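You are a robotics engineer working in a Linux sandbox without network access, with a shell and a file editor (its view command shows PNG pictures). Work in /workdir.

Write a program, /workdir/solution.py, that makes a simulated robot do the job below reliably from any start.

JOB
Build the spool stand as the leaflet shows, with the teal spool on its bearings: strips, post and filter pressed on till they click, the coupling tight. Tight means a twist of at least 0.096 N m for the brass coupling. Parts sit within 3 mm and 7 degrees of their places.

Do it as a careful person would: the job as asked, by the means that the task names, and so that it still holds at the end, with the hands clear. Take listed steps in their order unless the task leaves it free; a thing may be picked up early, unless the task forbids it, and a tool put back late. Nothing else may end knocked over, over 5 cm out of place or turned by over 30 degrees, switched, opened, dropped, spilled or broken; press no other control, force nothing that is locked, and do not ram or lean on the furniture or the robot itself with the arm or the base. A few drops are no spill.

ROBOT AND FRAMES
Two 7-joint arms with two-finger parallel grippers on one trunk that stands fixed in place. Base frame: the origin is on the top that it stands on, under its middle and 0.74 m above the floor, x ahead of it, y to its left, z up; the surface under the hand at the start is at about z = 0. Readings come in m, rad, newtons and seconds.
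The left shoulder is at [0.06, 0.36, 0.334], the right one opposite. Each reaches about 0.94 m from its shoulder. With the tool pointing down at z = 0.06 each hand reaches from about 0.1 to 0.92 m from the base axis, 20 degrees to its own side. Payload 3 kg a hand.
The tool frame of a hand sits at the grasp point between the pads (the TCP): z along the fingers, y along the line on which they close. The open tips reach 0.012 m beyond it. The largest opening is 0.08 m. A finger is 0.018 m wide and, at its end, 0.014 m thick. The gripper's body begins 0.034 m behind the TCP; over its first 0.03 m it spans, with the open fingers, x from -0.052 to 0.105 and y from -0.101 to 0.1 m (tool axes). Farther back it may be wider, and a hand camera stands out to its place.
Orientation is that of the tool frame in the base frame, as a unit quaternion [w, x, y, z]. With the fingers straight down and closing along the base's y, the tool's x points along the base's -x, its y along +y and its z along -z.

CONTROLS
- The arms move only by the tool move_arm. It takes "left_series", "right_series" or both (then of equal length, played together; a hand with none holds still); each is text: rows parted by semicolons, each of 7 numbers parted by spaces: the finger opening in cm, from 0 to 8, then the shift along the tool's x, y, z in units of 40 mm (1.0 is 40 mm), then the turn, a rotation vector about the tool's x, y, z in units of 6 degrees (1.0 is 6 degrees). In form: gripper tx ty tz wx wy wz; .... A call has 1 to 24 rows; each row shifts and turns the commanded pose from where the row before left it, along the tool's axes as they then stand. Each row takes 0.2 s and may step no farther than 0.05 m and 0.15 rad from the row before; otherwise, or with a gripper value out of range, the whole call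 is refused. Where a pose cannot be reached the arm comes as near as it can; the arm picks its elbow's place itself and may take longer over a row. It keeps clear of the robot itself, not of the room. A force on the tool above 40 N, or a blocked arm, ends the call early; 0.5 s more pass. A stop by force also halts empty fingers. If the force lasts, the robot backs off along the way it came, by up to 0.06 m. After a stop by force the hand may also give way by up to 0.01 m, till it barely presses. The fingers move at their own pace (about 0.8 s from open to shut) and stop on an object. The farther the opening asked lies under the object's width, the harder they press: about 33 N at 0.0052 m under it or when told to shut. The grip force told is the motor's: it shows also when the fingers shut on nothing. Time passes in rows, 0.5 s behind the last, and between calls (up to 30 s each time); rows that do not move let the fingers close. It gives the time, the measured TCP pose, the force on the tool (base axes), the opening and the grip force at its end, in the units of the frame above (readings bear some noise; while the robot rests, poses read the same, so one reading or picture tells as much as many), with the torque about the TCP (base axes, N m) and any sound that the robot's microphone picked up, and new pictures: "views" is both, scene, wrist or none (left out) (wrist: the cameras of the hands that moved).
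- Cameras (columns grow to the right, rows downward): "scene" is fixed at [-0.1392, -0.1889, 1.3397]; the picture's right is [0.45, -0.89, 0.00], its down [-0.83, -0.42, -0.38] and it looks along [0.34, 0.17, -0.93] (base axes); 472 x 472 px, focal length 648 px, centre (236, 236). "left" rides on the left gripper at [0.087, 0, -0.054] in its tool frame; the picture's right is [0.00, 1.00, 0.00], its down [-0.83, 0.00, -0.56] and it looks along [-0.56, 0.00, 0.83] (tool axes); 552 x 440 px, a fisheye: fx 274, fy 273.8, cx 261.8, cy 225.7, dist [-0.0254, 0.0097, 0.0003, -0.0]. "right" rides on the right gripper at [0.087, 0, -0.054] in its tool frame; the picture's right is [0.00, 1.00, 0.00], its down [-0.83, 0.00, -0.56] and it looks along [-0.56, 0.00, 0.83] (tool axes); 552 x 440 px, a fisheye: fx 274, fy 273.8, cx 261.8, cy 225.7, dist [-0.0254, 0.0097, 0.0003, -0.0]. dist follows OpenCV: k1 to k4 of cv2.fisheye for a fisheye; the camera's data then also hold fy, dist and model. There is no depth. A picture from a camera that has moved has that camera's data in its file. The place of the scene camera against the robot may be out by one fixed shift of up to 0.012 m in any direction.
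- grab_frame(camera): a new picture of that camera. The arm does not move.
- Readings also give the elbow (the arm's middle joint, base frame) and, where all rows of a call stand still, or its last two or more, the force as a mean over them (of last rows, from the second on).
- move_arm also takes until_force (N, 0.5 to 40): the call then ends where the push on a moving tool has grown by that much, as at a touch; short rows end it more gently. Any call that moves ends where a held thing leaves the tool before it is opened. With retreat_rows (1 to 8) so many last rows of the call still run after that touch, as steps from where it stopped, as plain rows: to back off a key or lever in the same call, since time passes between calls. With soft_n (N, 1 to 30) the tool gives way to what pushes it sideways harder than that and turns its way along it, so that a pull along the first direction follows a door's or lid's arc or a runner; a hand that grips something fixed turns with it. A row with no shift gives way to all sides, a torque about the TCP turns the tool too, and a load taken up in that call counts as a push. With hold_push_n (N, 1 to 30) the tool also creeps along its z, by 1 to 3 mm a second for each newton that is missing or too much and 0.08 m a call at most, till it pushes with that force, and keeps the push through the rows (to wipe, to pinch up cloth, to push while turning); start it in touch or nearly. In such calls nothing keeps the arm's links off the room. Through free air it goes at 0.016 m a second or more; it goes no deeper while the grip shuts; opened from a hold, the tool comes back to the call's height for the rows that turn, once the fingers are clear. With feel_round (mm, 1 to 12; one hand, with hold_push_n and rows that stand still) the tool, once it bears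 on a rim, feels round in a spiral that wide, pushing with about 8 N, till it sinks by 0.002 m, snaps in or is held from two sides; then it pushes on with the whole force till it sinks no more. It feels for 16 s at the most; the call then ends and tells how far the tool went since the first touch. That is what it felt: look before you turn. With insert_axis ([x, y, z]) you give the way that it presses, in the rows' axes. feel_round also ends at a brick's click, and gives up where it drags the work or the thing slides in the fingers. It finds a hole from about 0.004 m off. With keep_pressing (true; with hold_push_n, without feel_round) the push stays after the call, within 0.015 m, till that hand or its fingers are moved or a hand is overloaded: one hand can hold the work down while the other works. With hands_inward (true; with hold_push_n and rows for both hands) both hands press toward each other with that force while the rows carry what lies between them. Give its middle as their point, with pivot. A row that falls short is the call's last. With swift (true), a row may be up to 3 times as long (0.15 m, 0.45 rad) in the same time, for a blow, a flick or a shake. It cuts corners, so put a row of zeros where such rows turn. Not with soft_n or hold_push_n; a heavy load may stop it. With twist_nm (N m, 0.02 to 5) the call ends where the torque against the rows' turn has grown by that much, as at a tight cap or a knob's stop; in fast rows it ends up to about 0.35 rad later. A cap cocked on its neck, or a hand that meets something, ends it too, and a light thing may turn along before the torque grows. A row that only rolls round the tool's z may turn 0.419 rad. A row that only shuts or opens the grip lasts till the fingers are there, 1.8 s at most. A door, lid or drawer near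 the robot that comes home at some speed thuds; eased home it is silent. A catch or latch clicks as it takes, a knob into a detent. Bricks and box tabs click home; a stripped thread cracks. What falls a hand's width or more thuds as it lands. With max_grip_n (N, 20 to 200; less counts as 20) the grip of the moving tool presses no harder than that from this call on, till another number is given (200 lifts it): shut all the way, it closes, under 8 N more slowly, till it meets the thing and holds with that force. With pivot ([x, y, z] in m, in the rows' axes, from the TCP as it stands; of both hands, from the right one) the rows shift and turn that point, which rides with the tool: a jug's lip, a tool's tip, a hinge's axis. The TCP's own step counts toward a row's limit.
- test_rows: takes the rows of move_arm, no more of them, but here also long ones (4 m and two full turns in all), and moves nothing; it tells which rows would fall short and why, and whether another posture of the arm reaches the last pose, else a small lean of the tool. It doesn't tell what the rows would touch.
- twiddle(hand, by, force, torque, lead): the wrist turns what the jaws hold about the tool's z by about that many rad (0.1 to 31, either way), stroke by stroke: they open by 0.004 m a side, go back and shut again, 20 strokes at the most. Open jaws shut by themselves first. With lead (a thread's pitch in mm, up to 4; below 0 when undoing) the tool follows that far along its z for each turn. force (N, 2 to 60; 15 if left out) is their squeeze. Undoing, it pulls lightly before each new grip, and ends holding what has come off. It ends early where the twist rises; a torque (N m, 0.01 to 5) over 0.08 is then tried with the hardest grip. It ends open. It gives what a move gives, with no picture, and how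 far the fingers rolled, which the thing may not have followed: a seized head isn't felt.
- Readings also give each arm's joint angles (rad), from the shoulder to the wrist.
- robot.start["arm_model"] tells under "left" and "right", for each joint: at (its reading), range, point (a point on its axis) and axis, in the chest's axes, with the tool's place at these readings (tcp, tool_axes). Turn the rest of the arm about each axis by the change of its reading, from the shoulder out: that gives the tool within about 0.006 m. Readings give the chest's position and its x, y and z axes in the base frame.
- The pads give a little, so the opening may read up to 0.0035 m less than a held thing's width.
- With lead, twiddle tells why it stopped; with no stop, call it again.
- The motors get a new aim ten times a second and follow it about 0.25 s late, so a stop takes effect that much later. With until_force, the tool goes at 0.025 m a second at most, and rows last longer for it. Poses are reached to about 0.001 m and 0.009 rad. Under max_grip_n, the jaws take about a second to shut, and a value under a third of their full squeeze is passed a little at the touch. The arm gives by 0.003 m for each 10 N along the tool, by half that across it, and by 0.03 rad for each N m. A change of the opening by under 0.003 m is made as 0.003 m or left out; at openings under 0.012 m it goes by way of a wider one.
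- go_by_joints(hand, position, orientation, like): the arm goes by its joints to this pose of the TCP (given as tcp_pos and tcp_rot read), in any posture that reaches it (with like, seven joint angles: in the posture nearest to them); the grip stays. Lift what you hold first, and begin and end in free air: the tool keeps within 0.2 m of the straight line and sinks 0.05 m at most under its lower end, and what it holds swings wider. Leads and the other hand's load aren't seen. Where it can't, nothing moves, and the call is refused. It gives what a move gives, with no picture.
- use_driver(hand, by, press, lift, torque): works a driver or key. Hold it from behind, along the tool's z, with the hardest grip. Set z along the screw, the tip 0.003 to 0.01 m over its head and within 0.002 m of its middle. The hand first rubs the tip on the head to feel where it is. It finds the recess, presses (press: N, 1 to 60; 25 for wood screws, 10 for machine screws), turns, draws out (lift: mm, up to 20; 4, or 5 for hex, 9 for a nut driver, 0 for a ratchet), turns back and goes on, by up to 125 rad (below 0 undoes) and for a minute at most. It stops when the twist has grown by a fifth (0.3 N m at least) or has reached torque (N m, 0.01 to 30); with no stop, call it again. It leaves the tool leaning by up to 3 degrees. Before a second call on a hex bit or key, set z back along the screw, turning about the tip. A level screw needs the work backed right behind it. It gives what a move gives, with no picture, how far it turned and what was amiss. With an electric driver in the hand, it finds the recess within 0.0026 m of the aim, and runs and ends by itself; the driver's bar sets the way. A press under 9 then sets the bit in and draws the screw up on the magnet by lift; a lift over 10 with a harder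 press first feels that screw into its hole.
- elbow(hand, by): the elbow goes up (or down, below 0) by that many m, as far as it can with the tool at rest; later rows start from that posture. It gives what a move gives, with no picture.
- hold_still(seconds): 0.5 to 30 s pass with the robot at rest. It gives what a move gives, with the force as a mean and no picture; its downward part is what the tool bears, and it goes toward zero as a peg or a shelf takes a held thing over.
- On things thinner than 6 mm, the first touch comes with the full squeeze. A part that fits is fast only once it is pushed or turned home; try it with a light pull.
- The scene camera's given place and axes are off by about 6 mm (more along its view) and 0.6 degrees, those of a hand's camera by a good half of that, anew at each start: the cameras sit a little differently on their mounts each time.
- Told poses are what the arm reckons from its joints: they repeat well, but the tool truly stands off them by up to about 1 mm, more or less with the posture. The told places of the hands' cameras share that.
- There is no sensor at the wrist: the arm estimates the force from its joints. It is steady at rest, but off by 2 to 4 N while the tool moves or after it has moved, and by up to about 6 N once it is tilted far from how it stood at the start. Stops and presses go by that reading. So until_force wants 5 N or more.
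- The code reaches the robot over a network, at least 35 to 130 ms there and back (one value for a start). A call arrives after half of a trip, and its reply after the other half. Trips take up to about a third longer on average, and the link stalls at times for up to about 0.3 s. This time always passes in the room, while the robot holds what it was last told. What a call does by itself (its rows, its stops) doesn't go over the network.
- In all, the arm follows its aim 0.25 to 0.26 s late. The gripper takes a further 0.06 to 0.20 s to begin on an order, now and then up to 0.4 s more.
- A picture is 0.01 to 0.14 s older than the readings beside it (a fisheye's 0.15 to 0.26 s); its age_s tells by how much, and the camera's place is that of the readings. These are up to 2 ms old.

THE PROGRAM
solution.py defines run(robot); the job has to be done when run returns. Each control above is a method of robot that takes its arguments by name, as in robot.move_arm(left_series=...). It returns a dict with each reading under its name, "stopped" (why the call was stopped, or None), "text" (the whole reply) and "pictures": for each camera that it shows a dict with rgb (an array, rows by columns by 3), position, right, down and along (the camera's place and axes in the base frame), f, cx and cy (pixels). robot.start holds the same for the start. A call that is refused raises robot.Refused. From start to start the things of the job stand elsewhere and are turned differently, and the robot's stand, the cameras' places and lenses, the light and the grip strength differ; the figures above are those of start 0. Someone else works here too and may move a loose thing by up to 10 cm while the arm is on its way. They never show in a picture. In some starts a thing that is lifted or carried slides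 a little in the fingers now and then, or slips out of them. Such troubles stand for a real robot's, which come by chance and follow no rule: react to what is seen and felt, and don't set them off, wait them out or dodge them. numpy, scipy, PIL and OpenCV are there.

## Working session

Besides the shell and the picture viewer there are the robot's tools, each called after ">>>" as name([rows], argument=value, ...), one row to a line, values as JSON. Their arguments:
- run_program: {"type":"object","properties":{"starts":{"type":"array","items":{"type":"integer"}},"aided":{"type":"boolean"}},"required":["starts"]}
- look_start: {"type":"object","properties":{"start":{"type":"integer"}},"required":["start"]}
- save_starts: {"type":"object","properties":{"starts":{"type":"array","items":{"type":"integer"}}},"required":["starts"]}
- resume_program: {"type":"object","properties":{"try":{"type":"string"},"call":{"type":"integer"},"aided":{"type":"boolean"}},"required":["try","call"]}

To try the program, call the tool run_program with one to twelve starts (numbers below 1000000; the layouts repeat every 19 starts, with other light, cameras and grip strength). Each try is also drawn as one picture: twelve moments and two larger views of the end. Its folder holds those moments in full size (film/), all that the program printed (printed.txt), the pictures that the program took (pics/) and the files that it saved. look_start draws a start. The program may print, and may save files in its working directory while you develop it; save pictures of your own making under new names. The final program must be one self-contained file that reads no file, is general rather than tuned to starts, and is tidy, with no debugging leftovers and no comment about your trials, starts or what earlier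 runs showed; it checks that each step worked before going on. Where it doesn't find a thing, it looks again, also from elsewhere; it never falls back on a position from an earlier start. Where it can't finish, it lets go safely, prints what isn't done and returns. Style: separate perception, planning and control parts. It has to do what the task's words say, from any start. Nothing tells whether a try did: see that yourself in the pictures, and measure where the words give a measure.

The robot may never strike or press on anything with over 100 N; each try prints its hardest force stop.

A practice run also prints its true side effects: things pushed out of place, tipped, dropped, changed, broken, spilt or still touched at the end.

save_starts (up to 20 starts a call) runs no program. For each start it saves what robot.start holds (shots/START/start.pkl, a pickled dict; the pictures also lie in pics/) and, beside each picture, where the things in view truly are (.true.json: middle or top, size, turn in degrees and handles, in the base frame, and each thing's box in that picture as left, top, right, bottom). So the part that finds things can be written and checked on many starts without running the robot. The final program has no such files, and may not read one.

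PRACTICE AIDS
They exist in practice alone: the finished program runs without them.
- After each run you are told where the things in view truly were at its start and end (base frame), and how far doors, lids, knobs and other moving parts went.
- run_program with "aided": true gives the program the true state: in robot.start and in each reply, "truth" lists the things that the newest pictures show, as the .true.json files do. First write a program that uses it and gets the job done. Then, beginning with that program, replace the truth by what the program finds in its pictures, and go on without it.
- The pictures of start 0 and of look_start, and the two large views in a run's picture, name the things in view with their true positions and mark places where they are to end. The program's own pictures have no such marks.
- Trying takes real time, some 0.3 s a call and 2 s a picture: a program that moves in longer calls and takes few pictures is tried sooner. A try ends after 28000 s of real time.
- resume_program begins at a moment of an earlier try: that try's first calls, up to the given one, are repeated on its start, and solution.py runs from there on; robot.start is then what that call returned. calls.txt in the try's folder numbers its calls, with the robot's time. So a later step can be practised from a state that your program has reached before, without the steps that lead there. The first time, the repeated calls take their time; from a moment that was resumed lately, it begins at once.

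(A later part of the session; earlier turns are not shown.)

```bash
cd /workdir; cat dev/src/00_head.py dev/src/10_hand.py dev/src/15_shapes.py dev/src/16_kit.py
```

```text
"""Builds the spool stand of the leaflet with two arms.

The file has four parts: geometry and the shapes of the kit, perception, planning, and control.
Lengths are in metres, angles in radians, and poses are 4 x 4 matrices in the base frame.
"""
import copy
import itertools

import cv2
import numpy as np
from scipy import ndimage
from scipy.spatial import ConvexHull
from scipy.spatial.transform import Rotation

MM = 0.001
DEG = np.pi / 180
SIDES = ("left", "right")
OTHER = {"left": "right", "right": "left"}


class Trouble(Exception):
    """A step did not work out; the text tells what was seen or felt."""


# ======================================================================================
# Geometry
# ======================================================================================

def pose_of(rot=np.eye(3), pos=(0, 0, 0)):
    pose = np.eye(4)
    pose[:3, :3], pose[:3, 3] = rot, pos
    return pose


def shift(x=0.0, y=0.0, z=0.0):
    return pose_of(pos=(x, y, z))


def turn(x=0.0, y=0.0, z=0.0):
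    """The rotation with this rotation vector."""
    return pose_of(cv2.Rodrigues(np.array([x, y, z], float))[0])


def from_axes(y, z, pos=(0, 0, 0)):
    """The pose with this z axis whose y axis is as near to the given one as can be."""
    z = unit(z)
    x = unit(np.cross(y, z))
    return pose_of(np.stack([x, np.cross(z, x), z], 1), pos)


def inverse(pose):
    return pose_of(pose[:3, :3].T, -pose[:3, :3].T @ pose[:3, 3])


def apply(pose, points):
    return np.asarray(points, float) @ pose[:3, :3].T + pose[:3, 3]


def unit(vectors):
    vectors = np.asarray(vectors, float)
    return vectors / (np.linalg.norm(vectors, axis=-1, keepdims=True) + 1e-12)


def rotvec(rot):
    return Rotation.from_matrix(rot[:3, :3]).as_rotvec()


def yaw_of(pose):
    return np.arctan2(pose[1, 0], pose[0, 0])


def apart(a, b):
    """Distance and angle between two poses."""
    return np.linalg.norm(a[:3, 3] - b[:3, 3]), np.linalg.norm(rotvec(a[:3, :3].T @ b[:3, :3]))


def between(a, b, step, angle_step):
    """Poses on the straight way from a (left out) to b, no farther apart than the steps."""
    distance, angle = apart(a, b)
    count = max(1, int(np.ceil(max(distance / step, angle / angle_step))))
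    vector = rotvec(a[:3, :3].T @ b[:3, :3])
    return [pose_of(a[:3, :3] @ turn(*vector * f)[:3, :3], a[:3, 3] + f * (b[:3, 3] - a[:3, 3]))
            for f in np.arange(1, count + 1) / count]


class Boxes:
    """A set of oriented boxes."""

    def __init__(self, poses=(), halves=()):
        self.poses = np.array(poses, float).reshape(-1, 4, 4)
        self.halves = np.array(halves, float).reshape(-1, 3)

    @staticmethod
    def spans(*spans):
        """Boxes from (x0, x1, y0, y1, z0, z1) in millimetres."""
        spans = np.array(spans, float).reshape(-1, 3, 2) * MM
        return Boxes([shift(*s.mean(1)) for s in spans], np.abs(spans[..., 1] - spans[..., 0]) / 2)

    def __add__(self, other):
        return Boxes(np.concatenate([self.poses, other.poses]), np.concatenate([self.halves, other.halves]))

    def __len__(self):
        return len(self.halves)

    def moved(self, pose):
        return Boxes(pose @ self.poses, self.halves)

    def grown(self, margin):
        return Boxes(self.poses, self.halves + margin)

    def distances(self, points):
        """Signed distance of each point to each box."""
        rots = self.poses[:, :3, :3]
        local = points @ rots.transpose(1, 0, 2).reshape(3, -1)
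        local = local.reshape(*points.shape[:-1], -1, 3) - np.einsum("bi,bij->bj", self.poses[:, :3, 3], rots)
        over = np.abs(local) - self.halves
        x, y, z = over[..., 0], over[..., 1], over[..., 2]
        outside = np.sqrt(np.maximum(x, 0) ** 2 + np.maximum(y, 0) ** 2 + np.maximum(z, 0) ** 2)
        return outside + np.minimum(np.maximum(np.maximum(x, y), z), 0)

    def gaps(self, other):
        """The gap between each of these boxes and each of the others."""
        a, b = np.indices((len(self), len(other))).reshape(2, -1)
        return box_gaps(self.poses[a], self.halves[a], other.poses[b], other.halves[b]).reshape(len(self), len(other))

    def near(self, points, distance):
        """Those of the boxes that may come within this distance of the box round the points."""
        points = points.reshape(-1, 3)
        low, high = points.min(0) - distance, points.max(0) + distance
        extents = np.einsum("bij,bj->bi", np.abs(self.poses[:, :3, :3]), self.halves)
        keep = ((self.poses[:, :3, 3] + extents > low) & (self.poses[:, :3, 3] - extents < high)).all(1)
        return Boxes(self.poses[keep], self.halves[keep])

    def hide(self, eye, points):
        """Which of the points lie behind a box as seen from the eye."""
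        rots = self.poses[:, :3, :3]
        origin = np.einsum("bi,bij->bj", eye - self.poses[:, :3, 3], rots)
        rays = np.einsum("ni,bij->nbj", points - eye, rots) + 1e-12
        one, two = (-self.halves - origin) / rays, (self.halves - origin) / rays
        enter, leave = np.minimum(one, two).max(-1), np.maximum(one, two).min(-1)
        return ((enter < leave) & (enter > 0) & (enter < 1)).any(-1)


def box_gaps(poses_a, halves_a, poses_b, halves_b):
    """For pairs of boxes, the widest gap along a separating axis (below zero: they overlap)."""
    rot_a = poses_a[:, :3, :3]
    c = rot_a.transpose(0, 2, 1) @ poses_b[:, :3, :3]
    t = np.einsum("ni,nij->nj", poses_b[:, :3, 3] - poses_a[:, :3, 3], rot_a)
    m = np.abs(c)
    face_a = np.abs(t) - halves_a - np.einsum("nij,nj->ni", m, halves_b)
    face_b = np.abs(np.einsum("ni,nij->nj", t, c)) - halves_b - np.einsum("nij,ni->nj", m, halves_a)
    i, k = [1, 2, 0], [2, 0, 1]
    edge = (np.abs(t[:, k, None] * c[:, i] - t[:, i, None] * c[:, k])
            - halves_a[:, i, None] * m[:, k] - halves_a[:, k, None] * m[:, i]
            - halves_b[:, None, i] * m[:, :, k] - halves_b[:, None, k] * m[:, :, i])
    length = np.sqrt(np.maximum(1 - c * c, 1e-9))
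    edge = np.where(length > 0.05, edge / length, -np.inf)
    return np.maximum(np.maximum(face_a.max(1), face_b.max(1)), edge.max((1, 2)))


# ======================================================================================
# Shapes of the hand and of the kit
# ======================================================================================

TIP = 0.012             # how far the fingers reach beyond the TCP
LENS = from_axes((-0.8262, 0, -0.5634), (-0.5634, 0, 0.8262), (0.087, 0, -0.054))   # camera in the tool frame
DOWN = turn(y=np.pi)    # fingers down, camera towards the robot

GRIPPER = Boxes.spans((-20, 20, -102, 102, -60, -34), (-23, 23, -102, 102, -100, -60), (-31, 31, -55, 55, -104, -55))
CAMERA = Boxes.spans((-22, 22, -10, 24, -26, 1)).moved(LENS) + Boxes.spans((25, 85, -12, 12, -125, -85))
PALM = GRIPPER + CAMERA + Boxes.spans((-52.5, 0, -18, 18, -100, -46))


def finger_boxes(opening):
    half = opening / 2 / MM
    return Boxes.spans(*[span for s in (1, -1) for span in (
        (-9, 9, s * half, s * (half + 14.5), -9, 12), (-10.5, 10.5, s * half, s * (half + 26), -34, -9))])


WRIST = Boxes.spans((-48, 48, -48, 48, -260, -100))


def finger_shadows(opening):
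    """What the fingers hide, with a little to spare."""
    return finger_boxes(opening).grown(0.5 * MM)


# For each colour, the weights of red, green and blue whose sum is high on it and low on its surroundings.
KEYS = {"blue": (-0.6, -0.4, 1), "yellow": (0.5, 0.5, -1), "pink": (1, -0.8, -0.2), "brass": (0.8, 0.2, -1),
        "red": (1, -0.6, -0.4), "teal": (-1, 0.6, 0.4), "white": (0.4, 0.35, 0.25), "black": (-0.4, -0.35, -0.25)}
COLOURS = list(KEYS)


def ring(radius, x=0.0, y=0.0, corners=28):
    angles = np.arange(corners) * 2 * np.pi / corners
    return np.c_[x + radius * np.cos(angles), y + radius * np.sin(angles)]


def oblong(x0, x1, y0, y1, radius=0.0):
    """A rectangle with round corners, anticlockwise."""
    angles = np.linspace(0, np.pi / 2, 7 if radius else 1)
    centres = [(x1 - radius, y1 - radius), (x0 + radius, y1 - radius), (x0 + radius, y0 + radius), (x1 - radius, y0 + radius)]
    return np.array([(x + radius * np.cos(a + k * np.pi / 2), y + radius * np.sin(a + k * np.pi / 2))
                     for k, (x, y) in enumerate(centres) for a in angles])


def layers(*pairs):
    """The corners of outlines at their heights: outline, z, outline, z, ..."""
    return np.vstack([np.c_[outline, np.full(len(outline), z)] for outline, z in zip(pairs[::2], pairs[1::2])])


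def prism(outline, z0, z1):
    return layers(outline, z0, outline, z1)


class Shape:
    """A thing as convex pieces, with points on its edges for the camera and boxes for the planner."""

    def __init__(self, pieces, boxes, marks=(), spacing=2.5):
        """pieces: (corners, colour or None); marks: (outline with its colour to the left, z, facing, colour); in mm."""
        self.boxes = boxes
        self.planes, self.piece_colours, samples = [], [], []
        for corners, colour in pieces:
            hull = ConvexHull(corners)
            self.planes.append(np.unique(hull.equations.round(5), axis=0) * (1, 1, 1, MM))
            self.piece_colours.append(COLOURS.index(colour) if colour else -1)
            for face, slot in itertools.product(range(len(hull.simplices)) if colour else (), range(3)):
                other = hull.neighbors[face, slot]
                one, two = hull.equations[[face, other], :3]
                if face < other and one @ two < 0.9999:
                    a, b = corners[np.delete(hull.simplices[face], slot)]
                    samples += [(*p, *unit(b - a), *one, *two, COLOURS.index(colour), 0) for p in self.along(a, b, spacing)]
        for outline, z, facing, colour in marks:
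            corners = layers(outline, z)
            for a, b in zip(corners, np.roll(corners, -1, 0)):
                outward = np.cross(unit(b - a), (0, 0, 1))
                samples += [(*p, *unit(b - a), 0, 0, facing, *outward, COLOURS.index(colour), 1) for p in self.along(a, b, spacing)]
        samples = np.array(samples)
        self.points, self.tangents = samples[:, :3] * MM, samples[:, 3:6]
        self.faces, self.others = samples[:, 6:9], samples[:, 9:12]
        self.colours, self.is_mark = samples[:, 12].astype(int), samples[:, 13] > 0
        self.corners = np.vstack([corners for corners, _ in pieces]) * MM
        self.middle = (self.corners.min(0) + self.corners.max(0)) / 2
        self.radius = np.linalg.norm(self.corners - self.middle, axis=1).max()

    @staticmethod
    def along(a, b, spacing):
        count = max(1, int(np.linalg.norm(b - a) / spacing))
        return a + (np.arange(count)[:, None] + 0.5) / count * (b - a)

    def edges_seen_from(self, eye):
        """The points on the outline and on the marks that face the eye, with their outward directions."""
        rays = unit(eye - self.points)
        one, two = (rays * self.faces).sum(1), (rays * self.others).sum(1)
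        index = np.nonzero(np.where(self.is_mark, one > 0.25, one * two < 0))[0]
        across = unit(np.cross(self.tangents[index], rays[index]))
        side = self.others[index] + self.faces[index] * ~self.is_mark[index, None]
        return index, across * np.sign((across * side).sum(1))[:, None]

    def hits(self, eye, points):
        """Where the ray from the eye through each point enters each piece (1 at the point, infinite for a miss)."""
        out = np.full((len(points), len(self.planes)), np.inf)
        rays = points - eye
        near = np.linalg.norm(np.cross(unit(rays), self.middle - eye), axis=1) < self.radius
        for index, planes in enumerate(self.planes if near.any() else ()):
            slopes = rays[near] @ planes[:, :3].T + 1e-15
            at = -(planes[:, :3] @ eye + planes[:, 3]) / slopes
            enter, leave = np.where(slopes < 0, at, -np.inf).max(1), np.where(slopes > 0, at, np.inf).min(1)
            out[near, index] = np.where((enter < leave) & (enter > 0), enter, np.inf)
        return out


# The kit, in millimetres. The base's origin is under its middle, with y towards its nose. A frame's origin is on
# its back between the pins, with y towards its top edge; a strip's is on its face with the holes. The other parts
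# have z along their axis, from the end that goes on first.
BASE_TOP, SLOT_X, SLOT_Y, SOCKET_Y = 14.0, 16.5, -26.0, 76.0
PIN_X, PIN_TOP, PLATE, SHOULDER = 45.4, 24.0, 8.0, 23.5

BASE_OUTLINE = np.array([(42, -96), (50, -88), (50, 44), (24, 96), (-24, 96), (-50, 44), (-50, -88), (-42, -96)], float)
BASE_HOLES = [oblong(x - 4.4, x + 4.4, SLOT_Y - 30.4, SLOT_Y + 30.4) for x in (SLOT_X, -SLOT_X)]
BASE_HOLES.append(oblong(-13.4, 13.4, SOCKET_Y - 10.4, SOCKET_Y + 10.4))
BASE = Shape([(prism(BASE_OUTLINE, 0, BASE_TOP), None)], Boxes.spans((-50, 50, -96, 62, 0, 14), (-38, 38, 62, 96, 0, 14)),
             [(outline, BASE_TOP, 1, "white") for outline in [BASE_OUTLINE] + [hole[::-1] for hole in BASE_HOLES]], 3.0)

FRAME = Shape([(prism(oblong(-59, 59, -SHOULDER, 14, 12), 0, PLATE), "blue"), (prism(oblong(-30, 30, -35, -20), 0, PLATE), "blue"),
               (prism(oblong(-14, 14, -13.5, -5.5), 4, 17), "blue")]
              + [(layers(ring(3.8, x), 4, ring(3.8, x), 22.5, ring(3.1, x), PIN_TOP), "blue") for x in (PIN_X, -PIN_X)]
              + [(prism(ring(5.7, x), 4, 9.5), "blue") for x in (PIN_X, -PIN_X)],
              Boxes.spans((-59, 59, -23.5, 14, 0, 8), (-30, 30, -35, -23, 0, 8), (-14, 14, -13.5, -5.5, 8, 17),
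                          (41.5, 49.5, -4, 4, 8, 24), (-49.5, -41.5, -4, 4, 8, 24)))

STRIP = Shape([(prism(np.vstack([ring(14, 45), ring(14, -45)]), 0, 9), "yellow")], Boxes.spans((-59, 59, -14, 14, 0, 9)))

SEAL = [(outline, z, np.sign(z), "red") for outline in (ring(9), ring(6, corners=20)[::-1]) for z in (3.5, -3.5)]
BEARING = Shape([(prism(ring(11), -3.5, 3.5), None)], Boxes.spans((-11, 11, -11, 11, -3.5, 3.5)), SEAL)

POST = Shape([(prism(oblong(-13, 13, -10, 10), 0, 70), "blue"), (prism(ring(4), 65, 77), "blue")],
             Boxes.spans((-13, 13, -10, 10, 0, 70), (-4, 4, -4, 4, 70, 77)), spacing=2.0)

COUPLING = Shape([(prism(ring(9 / np.cos(np.pi / 6), corners=6), 0, 12), "brass"), (prism(ring(7.5), 6, 16), "brass"),
                  (prism(ring(4), 10, 23), "black")], Boxes.spans((-10.4, 10.4, -9, 9, 0, 16), (-4, 4, -4, 4, 16, 23)), spacing=1.2)

FILTER = Shape([(layers(ring(11), 0, ring(11), 22, ring(5), 28), "pink")], Boxes.spans((-11, 11, -11, 11, 0, 28)), spacing=1.8)


SPOOL = Shape([(prism(ring(80, corners=72), z, z + 3), "black") for z in (-28, 25)] + [(prism(ring(62, corners=48), -25, 25), "teal")],
              Boxes([turn(z=k * np.pi / 6) for k in range(6)], [(0.08, 0.0215, 0.028)] * 6), spacing=6.0)

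LEAFLET_SLOPE = np.arctan2(265, 186)
LEAFLET = Shape([(prism(oblong(-210, 210, 0, 324), -1, 0), None)], Boxes.spans((-210, 210, 0, 324, -200, 2)),
                [(oblong(-210, 210, 0, 324), 0, 1, "white")], 8.0)


class Kind:
    """A sort of part: its shape, its colour, and the ways in which it can lie on the table (the usual one first)."""

    def __init__(self, name, shape, colour, *attitudes):
        self.name, self.shape, self.colour = name, shape, colour
        self.rests = []
        for attitude in attitudes:
            corners = apply(attitude, shape.corners)
            low, high = corners.min(0), corners.max(0)
            self.rests.append(shift(*-(low + high)[:2] / 2, -low[2]) @ attitude)


UPRIGHT, UPSIDE_DOWN, ON_SIDE = np.eye(4), turn(x=np.pi), turn(y=np.pi / 2) @ turn(z=np.pi / 2)
KINDS = {kind.name: kind for kind in (
    Kind("base", BASE, "white", turn(z=np.pi / 2)),
    Kind("frame", FRAME, "blue", UPRIGHT),
    Kind("bearing", BEARING, "red", UPRIGHT),
    Kind("strip", STRIP, "yellow", UPRIGHT),
    Kind("post", POST, "blue", ON_SIDE),
    Kind("coupling", COUPLING, "brass", ON_SIDE),
    Kind("filter", FILTER, "pink", ON_SIDE),
    Kind("spool", SPOOL, "teal", turn(x=np.pi / 2)))}
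KINDS["bearing"].rests.insert(0, shift(z=0.0145))
KINDS["spool"].rests = [shift(z=0.004) @ KINDS["spool"].rests[0]]
```

```bash
cd /workdir; cat dev/src/20_fit.py dev/src/25_find.py dev/src/30_cell.py
```

```text
# ======================================================================================
# Perception: fitting shapes to pictures
# ======================================================================================

MIN_CONTRAST = 0.06     # the least step of a key that counts as an edge, in units of the table's brightness
BRIGHTNESS_KEYS = [COLOURS.index("white"), COLOURS.index("black")]
# For each colour: its hue, how far the hue may differ, and the least saturation.
HUES = {"blue": (-134, 16, 0.33), "yellow": (46, 10, 0.42), "pink": (-9, 12, 0.35), "brass": (41, 13, 0.33),
        "red": (4, 16, 0.14), "teal": (175, 16, 0.3), "orange": (30, 10, 0.3)}


class Guess:
    """A pose that a fit may change; the spread (mm and degrees, in its carrier's axes) tells how readily."""

    def __init__(self, pose, spread):
        self.pose = self.prior = pose
        self.spread = np.maximum(np.repeat(spread, 6 // len(spread)) * np.repeat([MM, DEG], 3), 1e-7)

    def offset(self):
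        return np.r_[self.pose[:3, 3] - self.prior[:3, 3], rotvec(self.pose[:3, :3] @ self.prior[:3, :3].T)]

    def change(self, step):
        self.pose = pose_of(turn(*step[3:])[:3, :3] @ self.pose[:3, :3], self.pose[:3, 3] + step[:3])


def chained(chain):
    """The poses in the base frame of guesses that each ride on the one before."""
    return list(itertools.accumulate((guess.pose for guess in chain), np.matmul))


class Body:
    """A thing with its place: on the table (no carrier), on another body, or in the hand of that side."""

    def __init__(self, shape, pose, spread=(0, 0), carrier=None):
        self.shape, self.carrier, self.place = shape, carrier, Guess(pose, spread)

    def chain(self, tools):
        if isinstance(self.carrier, Body):
            return self.carrier.chain(tools) + [self.place]
        return ([tools[self.carrier]] if self.carrier else []) + [self.place]

    def pose(self, tools=None):
        return chained(self.chain(tools))[-1]

    def middle(self, tools=None):
        return apply(self.pose(tools), self.shape.middle)

    def doubt(self, *spread):
        """Frees the place for the next fit."""
        self.place = Guess(self.place.pose, spread)
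        return self


class View:
    """A picture of a hand's camera, with the places of both hands at that moment."""

    def __init__(self, picture, side, lens, tools, openings):
        self.side, self.lens, self.tools, self.openings = side, lens, tools, openings
        self.centre = np.array([picture["cx"], picture["cy"]])
        self.focal = np.array([picture["f"], picture["fy"]])
        self.distortion = np.r_[picture["dist"][::-1], 1]
        self.image = self.balanced(picture["rgb"])
        self.size = np.array(self.image.shape[1::-1])
        self.keyed = {}
        red, green, blue = cv2.GaussianBlur(self.image, (0, 0), 0.8).transpose(2, 0, 1)
        top, least = np.max([red, green, blue], 0), np.min([red, green, blue], 0)
        self.hue = np.degrees(np.arctan2(np.sqrt(3) * (green - blue), 2 * red - green - blue))
        self.saturation, self.brightness = (top - least) / (top + 0.15), (red + green + blue) / 3

    @staticmethod
    def balanced(rgb):
        """The picture scaled so that its commonest grey, the table's, is one in each colour."""
        image = np.asarray(rgb, np.float32)
        sample = cv2.blur(image, (5, 5))[20:340:6, 70:-70:6].reshape(-1, 3) + 1
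        tint = sample / sample.mean(1, keepdims=True)
        grey = np.ones(3)
        for width in (0.3, 0.15, 0.08):
            grey = np.median(tint[np.argsort(np.abs(tint - grey).max(1))[:int(len(tint) * (0.3 + width))]], 0)
        return image / (grey * np.median(sample.mean(1))).astype(np.float32)

    def steadied(self, *spread):
        """A copy whose fits leave this view alone; the spread tells how far its own camera may give."""
        twin = copy.copy(self)
        twin.tools = {side: Guess(tool.pose, (0, 0)) for side, tool in self.tools.items()}
        twin.lens = Guess(self.lens.pose, spread or (0, 0))
        return twin

    def key(self, colour):
        if colour not in self.keyed:
            self.keyed[colour] = self.image @ np.array(KEYS[colour], np.float32)
        return self.keyed[colour]

    def masks(self, colour):
        """The pixels of that colour, by one or more thresholds."""
        if colour == "white":
            return [(self.brightness > level) & (self.saturation < 0.3) for level in (1.15, 1.35, 1.6)]
        hue, width, saturation = HUES[colour]
        return [(np.abs((self.hue - hue + 180) % 360 - 180) < width) & (self.saturation > saturation)]

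    @property
    def chain(self):
        return [self.tools[self.side], self.lens]

    @property
    def camera(self):
        return self.tools[self.side].pose @ self.lens.pose

    def project(self, points):
        local = apply(inverse(self.camera), points)
        radius = np.hypot(local[..., 0], local[..., 1]) + 1e-12
        angle = np.arctan2(radius, local[..., 2])
        bent = angle * np.polyval(self.distortion, np.minimum(angle, 1.5) ** 2)
        return self.centre + self.focal * local[..., :2] * (bent / radius)[..., None]

    def on_level(self, pixels, height):
        """Where the rays through the pixels meet the level plane at that height."""
        flat = (pixels - self.centre) / self.focal
        bent = angle = np.linalg.norm(flat, axis=-1, keepdims=True)
        for _ in range(3):
            angle = bent / np.polyval(self.distortion, angle ** 2)
        rays = np.concatenate([unit(flat) * np.sin(angle), np.cos(angle)], -1) @ self.camera[:3, :3].T
        eye = self.camera[:3, 3]
        return eye + rays * (height - eye[2]) / np.minimum(rays[..., 2:], -1e-3)

    def shows(self, points):
        """Which points lie in the picture and are not hidden by a hand."""
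        pixels = self.project(points)
        inside = ((pixels > 4) & (pixels < self.size - 5)).all(1) & (np.linalg.norm(pixels - self.centre, axis=1) < 268)
        for side, tool in self.tools.items():
            boxes = finger_shadows(self.openings[side]) + (GRIPPER.grown(1.5 * MM) if side == self.side else PALM + WRIST)
            inside[inside] = ~boxes.moved(tool.pose).hide(self.camera[:3, 3], points[inside])
        return inside

    def sample(self, image, pixels):
        pixels = pixels.astype(np.float32)
        return cv2.remap(image, pixels[..., 0], pixels[..., 1], cv2.INTER_CUBIC, borderMode=cv2.BORDER_REPLICATE)


class Edges:
    """The edge points of one body that should show in one view, and where the picture has them."""

    def __init__(self, view, body, scene, reach):
        """scene: all bodies that may hide it or stand behind it; reach: how far to search, in pixels."""
        self.view, self.body = view, body
        shape, pose, eye = body.shape, body.pose(view.tools), view.camera[:3, 3]
        index, outward = shape.edges_seen_from(apply(inverse(pose), eye))
        points, outward = apply(pose, shape.points[index]), outward @ pose[:3, :3].T
        pixel = np.linalg.norm(points - eye, axis=1, keepdims=True) / view.focal[0]
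        beside = points + outward * pixel * 2.5
        keep = view.shows(points - outward * pixel * 1.5)
        keep[keep] = view.shows(beside[keep])
        for other in scene if keep.any() else ():
            kept = index[keep]
            local = inverse(other.pose(view.tools))
            own_eye = apply(local, eye)
            behind = other.shape.hits(own_eye, apply(local, beside[keep]))
            alike = np.array(other.shape.piece_colours) == shape.colours[kept, None]
            if other is body:
                alike |= ~shape.is_mark[kept, None] & (np.array(shape.piece_colours) >= 0)
                spoilt = other.shape.hits(own_eye, shape.points[kept]).min(1) < 0.995
            else:
                spoilt = np.minimum(behind, other.shape.hits(own_eye, apply(local, (2 * points - beside)[keep]))).min(1) < 1
                alike |= np.isin(shape.colours[kept, None], BRIGHTNESS_KEYS)
            keep[keep] = ~(spoilt | (alike & np.isfinite(behind)).any(1))
        self.index, points, outward = index[keep], points[keep], outward[keep]
        if not keep.any():
            return
        pixels = view.project(points)
        along = unit(view.project(points + 1e-4 * shape.tangents[self.index] @ pose[:3, :3].T) - pixels)
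        normals = along[:, ::-1] * (1, -1)
        self.normals = normals * np.sign((normals * (view.project(points + 1e-4 * outward) - pixels)).sum(1))[:, None]
        offsets, self.contrast = self.search(pixels, along, reach)
        self.found = pixels + self.normals * offsets[:, None]

    def search(self, pixels, along, reach):
        """Along each normal, the place where the colour's key falls most steeply, and by how much it falls."""
        steps = np.arange(-reach - 3, reach + 3.01, 0.5)
        profiles = np.zeros((len(pixels), len(steps)))
        colours = self.body.shape.colours[self.index]
        for colour in np.unique(colours):
            rows = colours == colour
            lines = pixels[rows, None] + self.normals[rows, None] * steps[:, None]
            image = self.view.key(COLOURS[colour])
            profiles[rows] = np.mean([self.view.sample(image, lines + s * along[rows, None]) for s in (-1, 0, 1)], 0)
        slopes = -ndimage.gaussian_filter1d(profiles, 1.6, axis=1, order=1, mode="nearest") * 6
        peaks = (slopes >= np.roll(slopes, 1, 1)) & (slopes > np.roll(slopes, -1, 1)) & (np.abs(steps) <= reach + 0.5)
        best = np.argmax(peaks * slopes * np.exp(-0.7 * (steps / reach) ** 2), 1).clip(1, len(steps) - 2)
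        rows = np.arange(len(best))
        before, at, after = (slopes[rows, best + k] for k in (-1, 0, 1))
        offsets = steps[best] + 0.25 * np.clip((after - before) / (2 * at - before - after + 1e-9), -1, 1)
        return offsets, at * peaks[rows, best]

    def points(self):
        return apply(self.body.pose(self.view.tools), self.body.shape.points[self.index])

    def errors(self):
        return ((self.found - self.view.project(self.points())) * self.normals).sum(1)

    def agreeing(self):
        return (np.abs(self.errors()) < 1.0) & (self.contrast > MIN_CONTRAST)

    def slopes(self):
        """For each guess on which the points' places in the picture hang, how they follow it along their normals."""
        points = self.points()
        moved = self.view.project(points[:, None] + 1e-5 * np.eye(3)) - self.view.project(points)[:, None]
        gradient = (moved * self.normals[:, None]).sum(2) / 1e-5
        for chain, sign in ((self.body.chain(self.view.tools), 1), (self.view.chain, -1)):
            for guess, pose in zip(chain, chained(chain)):
                axes = pose[:3, :3] @ guess.pose[:3, :3].T
                yield guess, sign * np.hstack([gradient @ axes, np.cross(points - pose[:3, 3], gradient) @ axes])


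def fit(views, bodies, others=(), reaches=(9, 5, 2.5, 2)):
    """Adjusts the bodies, the hands and the lenses till the edges match; gives the edges of the last round."""
    scene = list(bodies) + [body for body in others if body not in bodies]
    for reach in reaches:
        edges = [Edges(view, body, scene, reach) for view in views for body in bodies]
        edges = [e for e in edges if len(e.index)]
        guesses = list({id(g): g for e in edges for g in e.body.chain(e.view.tools) + e.view.chain}.values())
        columns = {id(guess): slice(6 * k, 6 * k + 6) for k, guess in enumerate(guesses)}
        for scale in np.array([0.5, 0.3, 0.2]) * reach if edges else ():
            spread = np.concatenate([guess.spread for guess in guesses])
            normal, pull = np.eye(len(spread)), -np.concatenate([guess.offset() for guess in guesses]) / spread
            for e in edges:
                errors, jacobian = e.errors(), np.zeros((len(e.index), len(spread)))
                for guess, slopes in e.slopes():
                    jacobian[:, columns[id(guess)]] += slopes * guess.spread
                weights = np.clip(e.contrast / (3 * MIN_CONTRAST) - 0.25, 0, 1) / (1 + (errors / scale) ** 2) ** 2
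                weights = weights / max(0.8, 0.4 * reach) ** 2
                normal += jacobian.T @ (jacobian * weights[:, None])
                pull += jacobian.T @ (weights * errors)
            change = np.linalg.solve(normal, pull) * spread
            for guess in guesses:
                guess.change(change[columns[id(guess)]])
    return edges


def agreement(edges, body, least=12):
    """The share of the body's edge points that the pictures bear out."""
    marks = np.concatenate([e.agreeing() for e in edges if e.body is body] + [np.zeros(0)])
    return marks.sum() / max(len(marks), least)


# ======================================================================================
# Perception: finding things
# ======================================================================================

LYING = (6, 6, 0.5, 0.1, 0.1, 8)        # the spread of a thing on the table


def blobs(view, kind, rest):
    """Patches of the kind's colour and size: for each, its points on the level of the part's upper half."""
    corners = apply(rest, kind.shape.corners)
    size = np.ptp(corners, axis=0)
    height = corners[:, 2].min() + 0.7 * size[2]
    for mask in view.masks(kind.colour):
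        count, labels, stats, _ = cv2.connectedComponentsWithStats(cv2.morphologyEx(mask.astype(np.uint8), cv2.MORPH_CLOSE, np.ones((3, 3))))
        for label in np.nonzero(stats[1:, cv2.CC_STAT_AREA] >= 20)[0] + 1:
            x, y, width, depth, area = stats[label]
            pixels = np.argwhere(labels[y:y + depth, x:x + width] == label)[::1 + area // 600, ::-1] + (x, y)
            points = view.on_level(pixels, height)
            if np.linalg.norm(points.mean(0)[:2] - view.camera[:2, 3]) > 1.3 * (view.camera[2, 3] - height):
                continue
            _, sides, _ = cv2.minAreaRect(points[:, :2].astype(np.float32))
            slack = 0.6 * size[2] + 6 * MM
            if all(0.55 * wanted < seen < 1.15 * wanted + slack for seen, wanted in zip(sorted(sides), sorted(size[:2]))):
                yield points


def covered(view, body, points):
    """The share of the points that lie, as the camera sees them, on the body."""
    local = inverse(body.pose(view.tools))
    return np.isfinite(body.shape.hits(apply(local, view.camera[:3, 3]), apply(local, points)).min(1)).mean()


def poses_on_blob(kind, rest, points):
    """First guesses of how a part lies whose patch has these points."""
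    centre, sides, angle = cv2.minAreaRect(points[:, :2].astype(np.float32))
    yaw = angle * DEG + (sides[1] > sides[0]) * np.pi / 2
    size = np.ptp(apply(rest, kind.shape.corners), axis=0)
    turns = 1 if kind.name == "bearing" else 2 if size[0] > 1.8 * size[1] and kind.name != "spool" else 8
    return [shift(*centre) @ turn(z=yaw + k * 2 * np.pi / turns) @ rest for k in range(turns)]


def find(kind, views, others=(), rests=None):
    """The parts of this kind that lie in view, as (score, body), the likeliest first."""
    steady = [view.steadied() for view in views]
    found = []
    for rest in rests or kind.rests[:1]:
        patches = [(view, points) for view in steady for points in blobs(view, kind, rest)]
        tried = []
        for view, points in sorted(patches, key=lambda p: np.linalg.norm(p[1].mean(0) - p[0].camera[:3, 3])):
            if sum(np.linalg.norm(points.mean(0) - middle) < 0.6 * kind.shape.radius for middle in tried) >= 2:
                continue
            tried.append(points.mean(0))
            span = kind.shape.radius / np.linalg.norm(points.mean(0) - view.camera[:3, 3]) * view.focal[0]
            trials = []
            for pose in poses_on_blob(kind, rest, points):
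                body = Body(kind.shape, pose, (10, 10, 0.5, 0.1, 0.1, 20))
                edges = fit([view], [body], others, np.clip(span * np.array([0.3, 0.2, 0.1, 0.03]), 2, 16))
                trials.append((agreement(edges, body) + covered(view, body, points), body))
            score, body = max(trials, key=lambda trial: trial[0])
            if score > 1.3:
                edges = fit([view.steadied(3, 0.4) for view in views], [body], others, (4, 2.5, 2))
                found.append((agreement(edges, body) + covered(view, body, points) / 2 - 0.5, body))
    best = []
    for score, body in sorted(found, key=lambda item: -item[0]):
        if all(np.linalg.norm(body.middle() - other.middle()) > 0.02 + 0.15 * kind.shape.radius for _, other in best):
            best.append((score, body.doubt(*LYING)))
    return best


def find_table_edges(views):
    """The y of the table's left edge and the x of its far edge, from the orange band; None where it is not seen."""
    points = []
    for view in views:
        mask = view.masks("orange")[0].astype(np.uint8)
        thin = mask & ~cv2.dilate(cv2.morphologyEx(mask, cv2.MORPH_OPEN, np.ones((9, 9))), np.ones((5, 5)))
        points.append(view.on_level(np.argwhere(thin)[:, ::-1], 0)[:, :2])
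    points = np.vstack(points)
    edges = []
    for axis, least in ((1, 0.42), (0, 0.6)):
        kept = points[(points[:, axis] > least) & (np.abs(points) < 1.3).all(1)]
        places = np.arange(least, 1.3, 0.004)
        lengths = [len(np.unique((kept[np.abs(kept[:, axis] - place) < 0.008, 1 - axis] / 0.01).round())) for place in places]
        near = kept[np.abs(kept[:, axis] - places[np.argmax(lengths)]) < 0.012, axis]
        edges.append(np.median(near) if max(lengths) >= 12 else None)
    return edges


def find_leaflet(views, far_edge, beside):
    """The leaning leaflet that stands before the far edge, within 0.25 m of that y; as (score, body)."""
    attitude = turn(z=-np.pi / 2) @ turn(x=LEAFLET_SLOPE)
    places = np.array([(x, y, 0) for x in far_edge - np.arange(0.17, 0.28, 0.006) for y in beside + np.arange(-0.25, 0.25, 0.008)])
    low = LEAFLET.points[:, 1] < 0.15
    points = apply(attitude, LEAFLET.points[low]) + places[:, None]
    outward = 0.008 * LEAFLET.others[low] @ attitude[:3, :3].T
    scores = np.zeros(len(places))
    for view in views:
        inner, outer = (view.sample(view.key("white") + 2 * view.key("brass"), view.project(points + s * outward)) for s in (-1, 1))
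        scores += (np.clip(inner - outer, -0.2, 0.4) * view.shows(points.reshape(-1, 3)).reshape(inner.shape)).sum(1)
    body = Body(LEAFLET, shift(*places[np.argmax(scores)]) @ attitude, (10, 10, 0.5, 0.1, 0.1, 4))
    return agreement(fit([view.steadied(2, 0.3) for view in views], [body], (), (10, 6, 4, 2)), body), body


# ======================================================================================
# What is known of the room and the things in it
# ======================================================================================

TABLE = Boxes.spans((-400, 1200, -1500, 1500, -100, 0))
CAMERA_POLE = Boxes.spans((-60, 48, -48, 48, 0, 70), (-150, 55, -45, 45, 70, 130), (-250, 20, -120, 45, 130, 1300))


class Part(Body):
    """A body of the kit."""

    def __init__(self, kind, pose):
        super().__init__(kind.shape, pose, LYING)
        self.kind = kind

    def hand_to(self, carrier, pose, *spread):
        self.carrier, self.place = carrier, Guess(pose, spread)


class Cell:
    """The fixed obstacles and the parts."""

    def __init__(self, hands):
        """Till the survey has told more, only the air between and above the hands counts as free."""
        self.left_edge = max(hands["left"][1, 3] + 0.125, 0.49)
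        self.far_edge = max(hand[0, 3] for hand in hands.values()) + 0.07
        self.fixtures = Boxes.spans((100, 1200, -1500, 1500, 0, 190))
        self.parts = []

    def room(self):
        walls = Boxes.spans((-400, 1200, self.left_edge / MM + 5, 2000, 0, 1500), (self.far_edge / MM + 5, 2000, -1500, 1500, 0, 1500))
        return TABLE + CAMERA_POLE + walls + self.fixtures

    def of_kind(self, name):
        return [part for part in self.parts if part.kind.name == name]

    def held_by(self, side):
        return next((part for part in self.parts if part.carrier == side), None)

    def standing(self):
        return [part for part in self.parts if part.carrier not in SIDES]

    def obstacles(self, without=()):
        return sum((part.shape.boxes.moved(part.pose()) for part in self.standing() if part not in without), self.room())

    def is_open_table(self, body):
        """Whether a body lies on the table, clear of the fixtures and of the other parts."""
        middle = body.middle()
        others = [part for part in self.standing() if part.kind.name != "base" or middle[2] < BASE_TOP * MM]
        boxes = sum((part.shape.boxes.moved(part.pose()) for part in others), self.fixtures + CAMERA_POLE)
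        return -0.1 < middle[0] < self.far_edge and middle[1] < self.left_edge and boxes.distances(middle[None]).min() > 3 * MM


def furnish(cell, views):
    """Enters the walls, the leaflet, the base and the spool into the cell."""
    left_edge, far_edge = find_table_edges(views)
    bases, spools = (find(KINDS[name], views) for name in ("base", "spool"))
    if None in (left_edge, far_edge) or not bases or bases[0][0] < 0.6 or not spools or spools[0][0] < 0.5:
        raise Trouble("the table's edges, the base or the spool are not in sight")
    base, spool = Part(KINDS["base"], bases[0][1].pose()), Part(KINDS["spool"], spools[0][1].pose())
    score, leaflet = find_leaflet(views, far_edge, base.middle()[1])
    if score < 0.4:
        raise Trouble("the leaflet is not in sight")
    # To the right of the spool lie the things of another job, with a leaflet of their own.
    corner = apply(leaflet.pose(), (0.21, 0, 0))
    other_leaflet = Boxes.spans((0, 900, 0, 324, -200, 2)).moved(shift(*corner) @ turn(z=-np.pi / 2) @ turn(x=LEAFLET_SLOPE))
    other_things = Boxes.spans((250, 600, -1200, spool.middle()[1] / MM - 75, 0, 45))
    cell.left_edge, cell.far_edge, cell.parts = left_edge, far_edge, [base, spool]
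    cell.fixtures = LEAFLET.boxes.moved(leaflet.pose()) + other_leaflet + other_things


def loose_parts(cell, kind, views, count, rests=None):
    """Enters up to so many parts of this kind that the views show on the open table."""
    found = []
    for score, body in find(kind, views, cell.standing(), rests):
        if score > 0.3 and len(found) < count and cell.is_open_table(body):
            found.append(Part(kind, body.pose()))
            cell.parts.append(found[-1])
    return found
```

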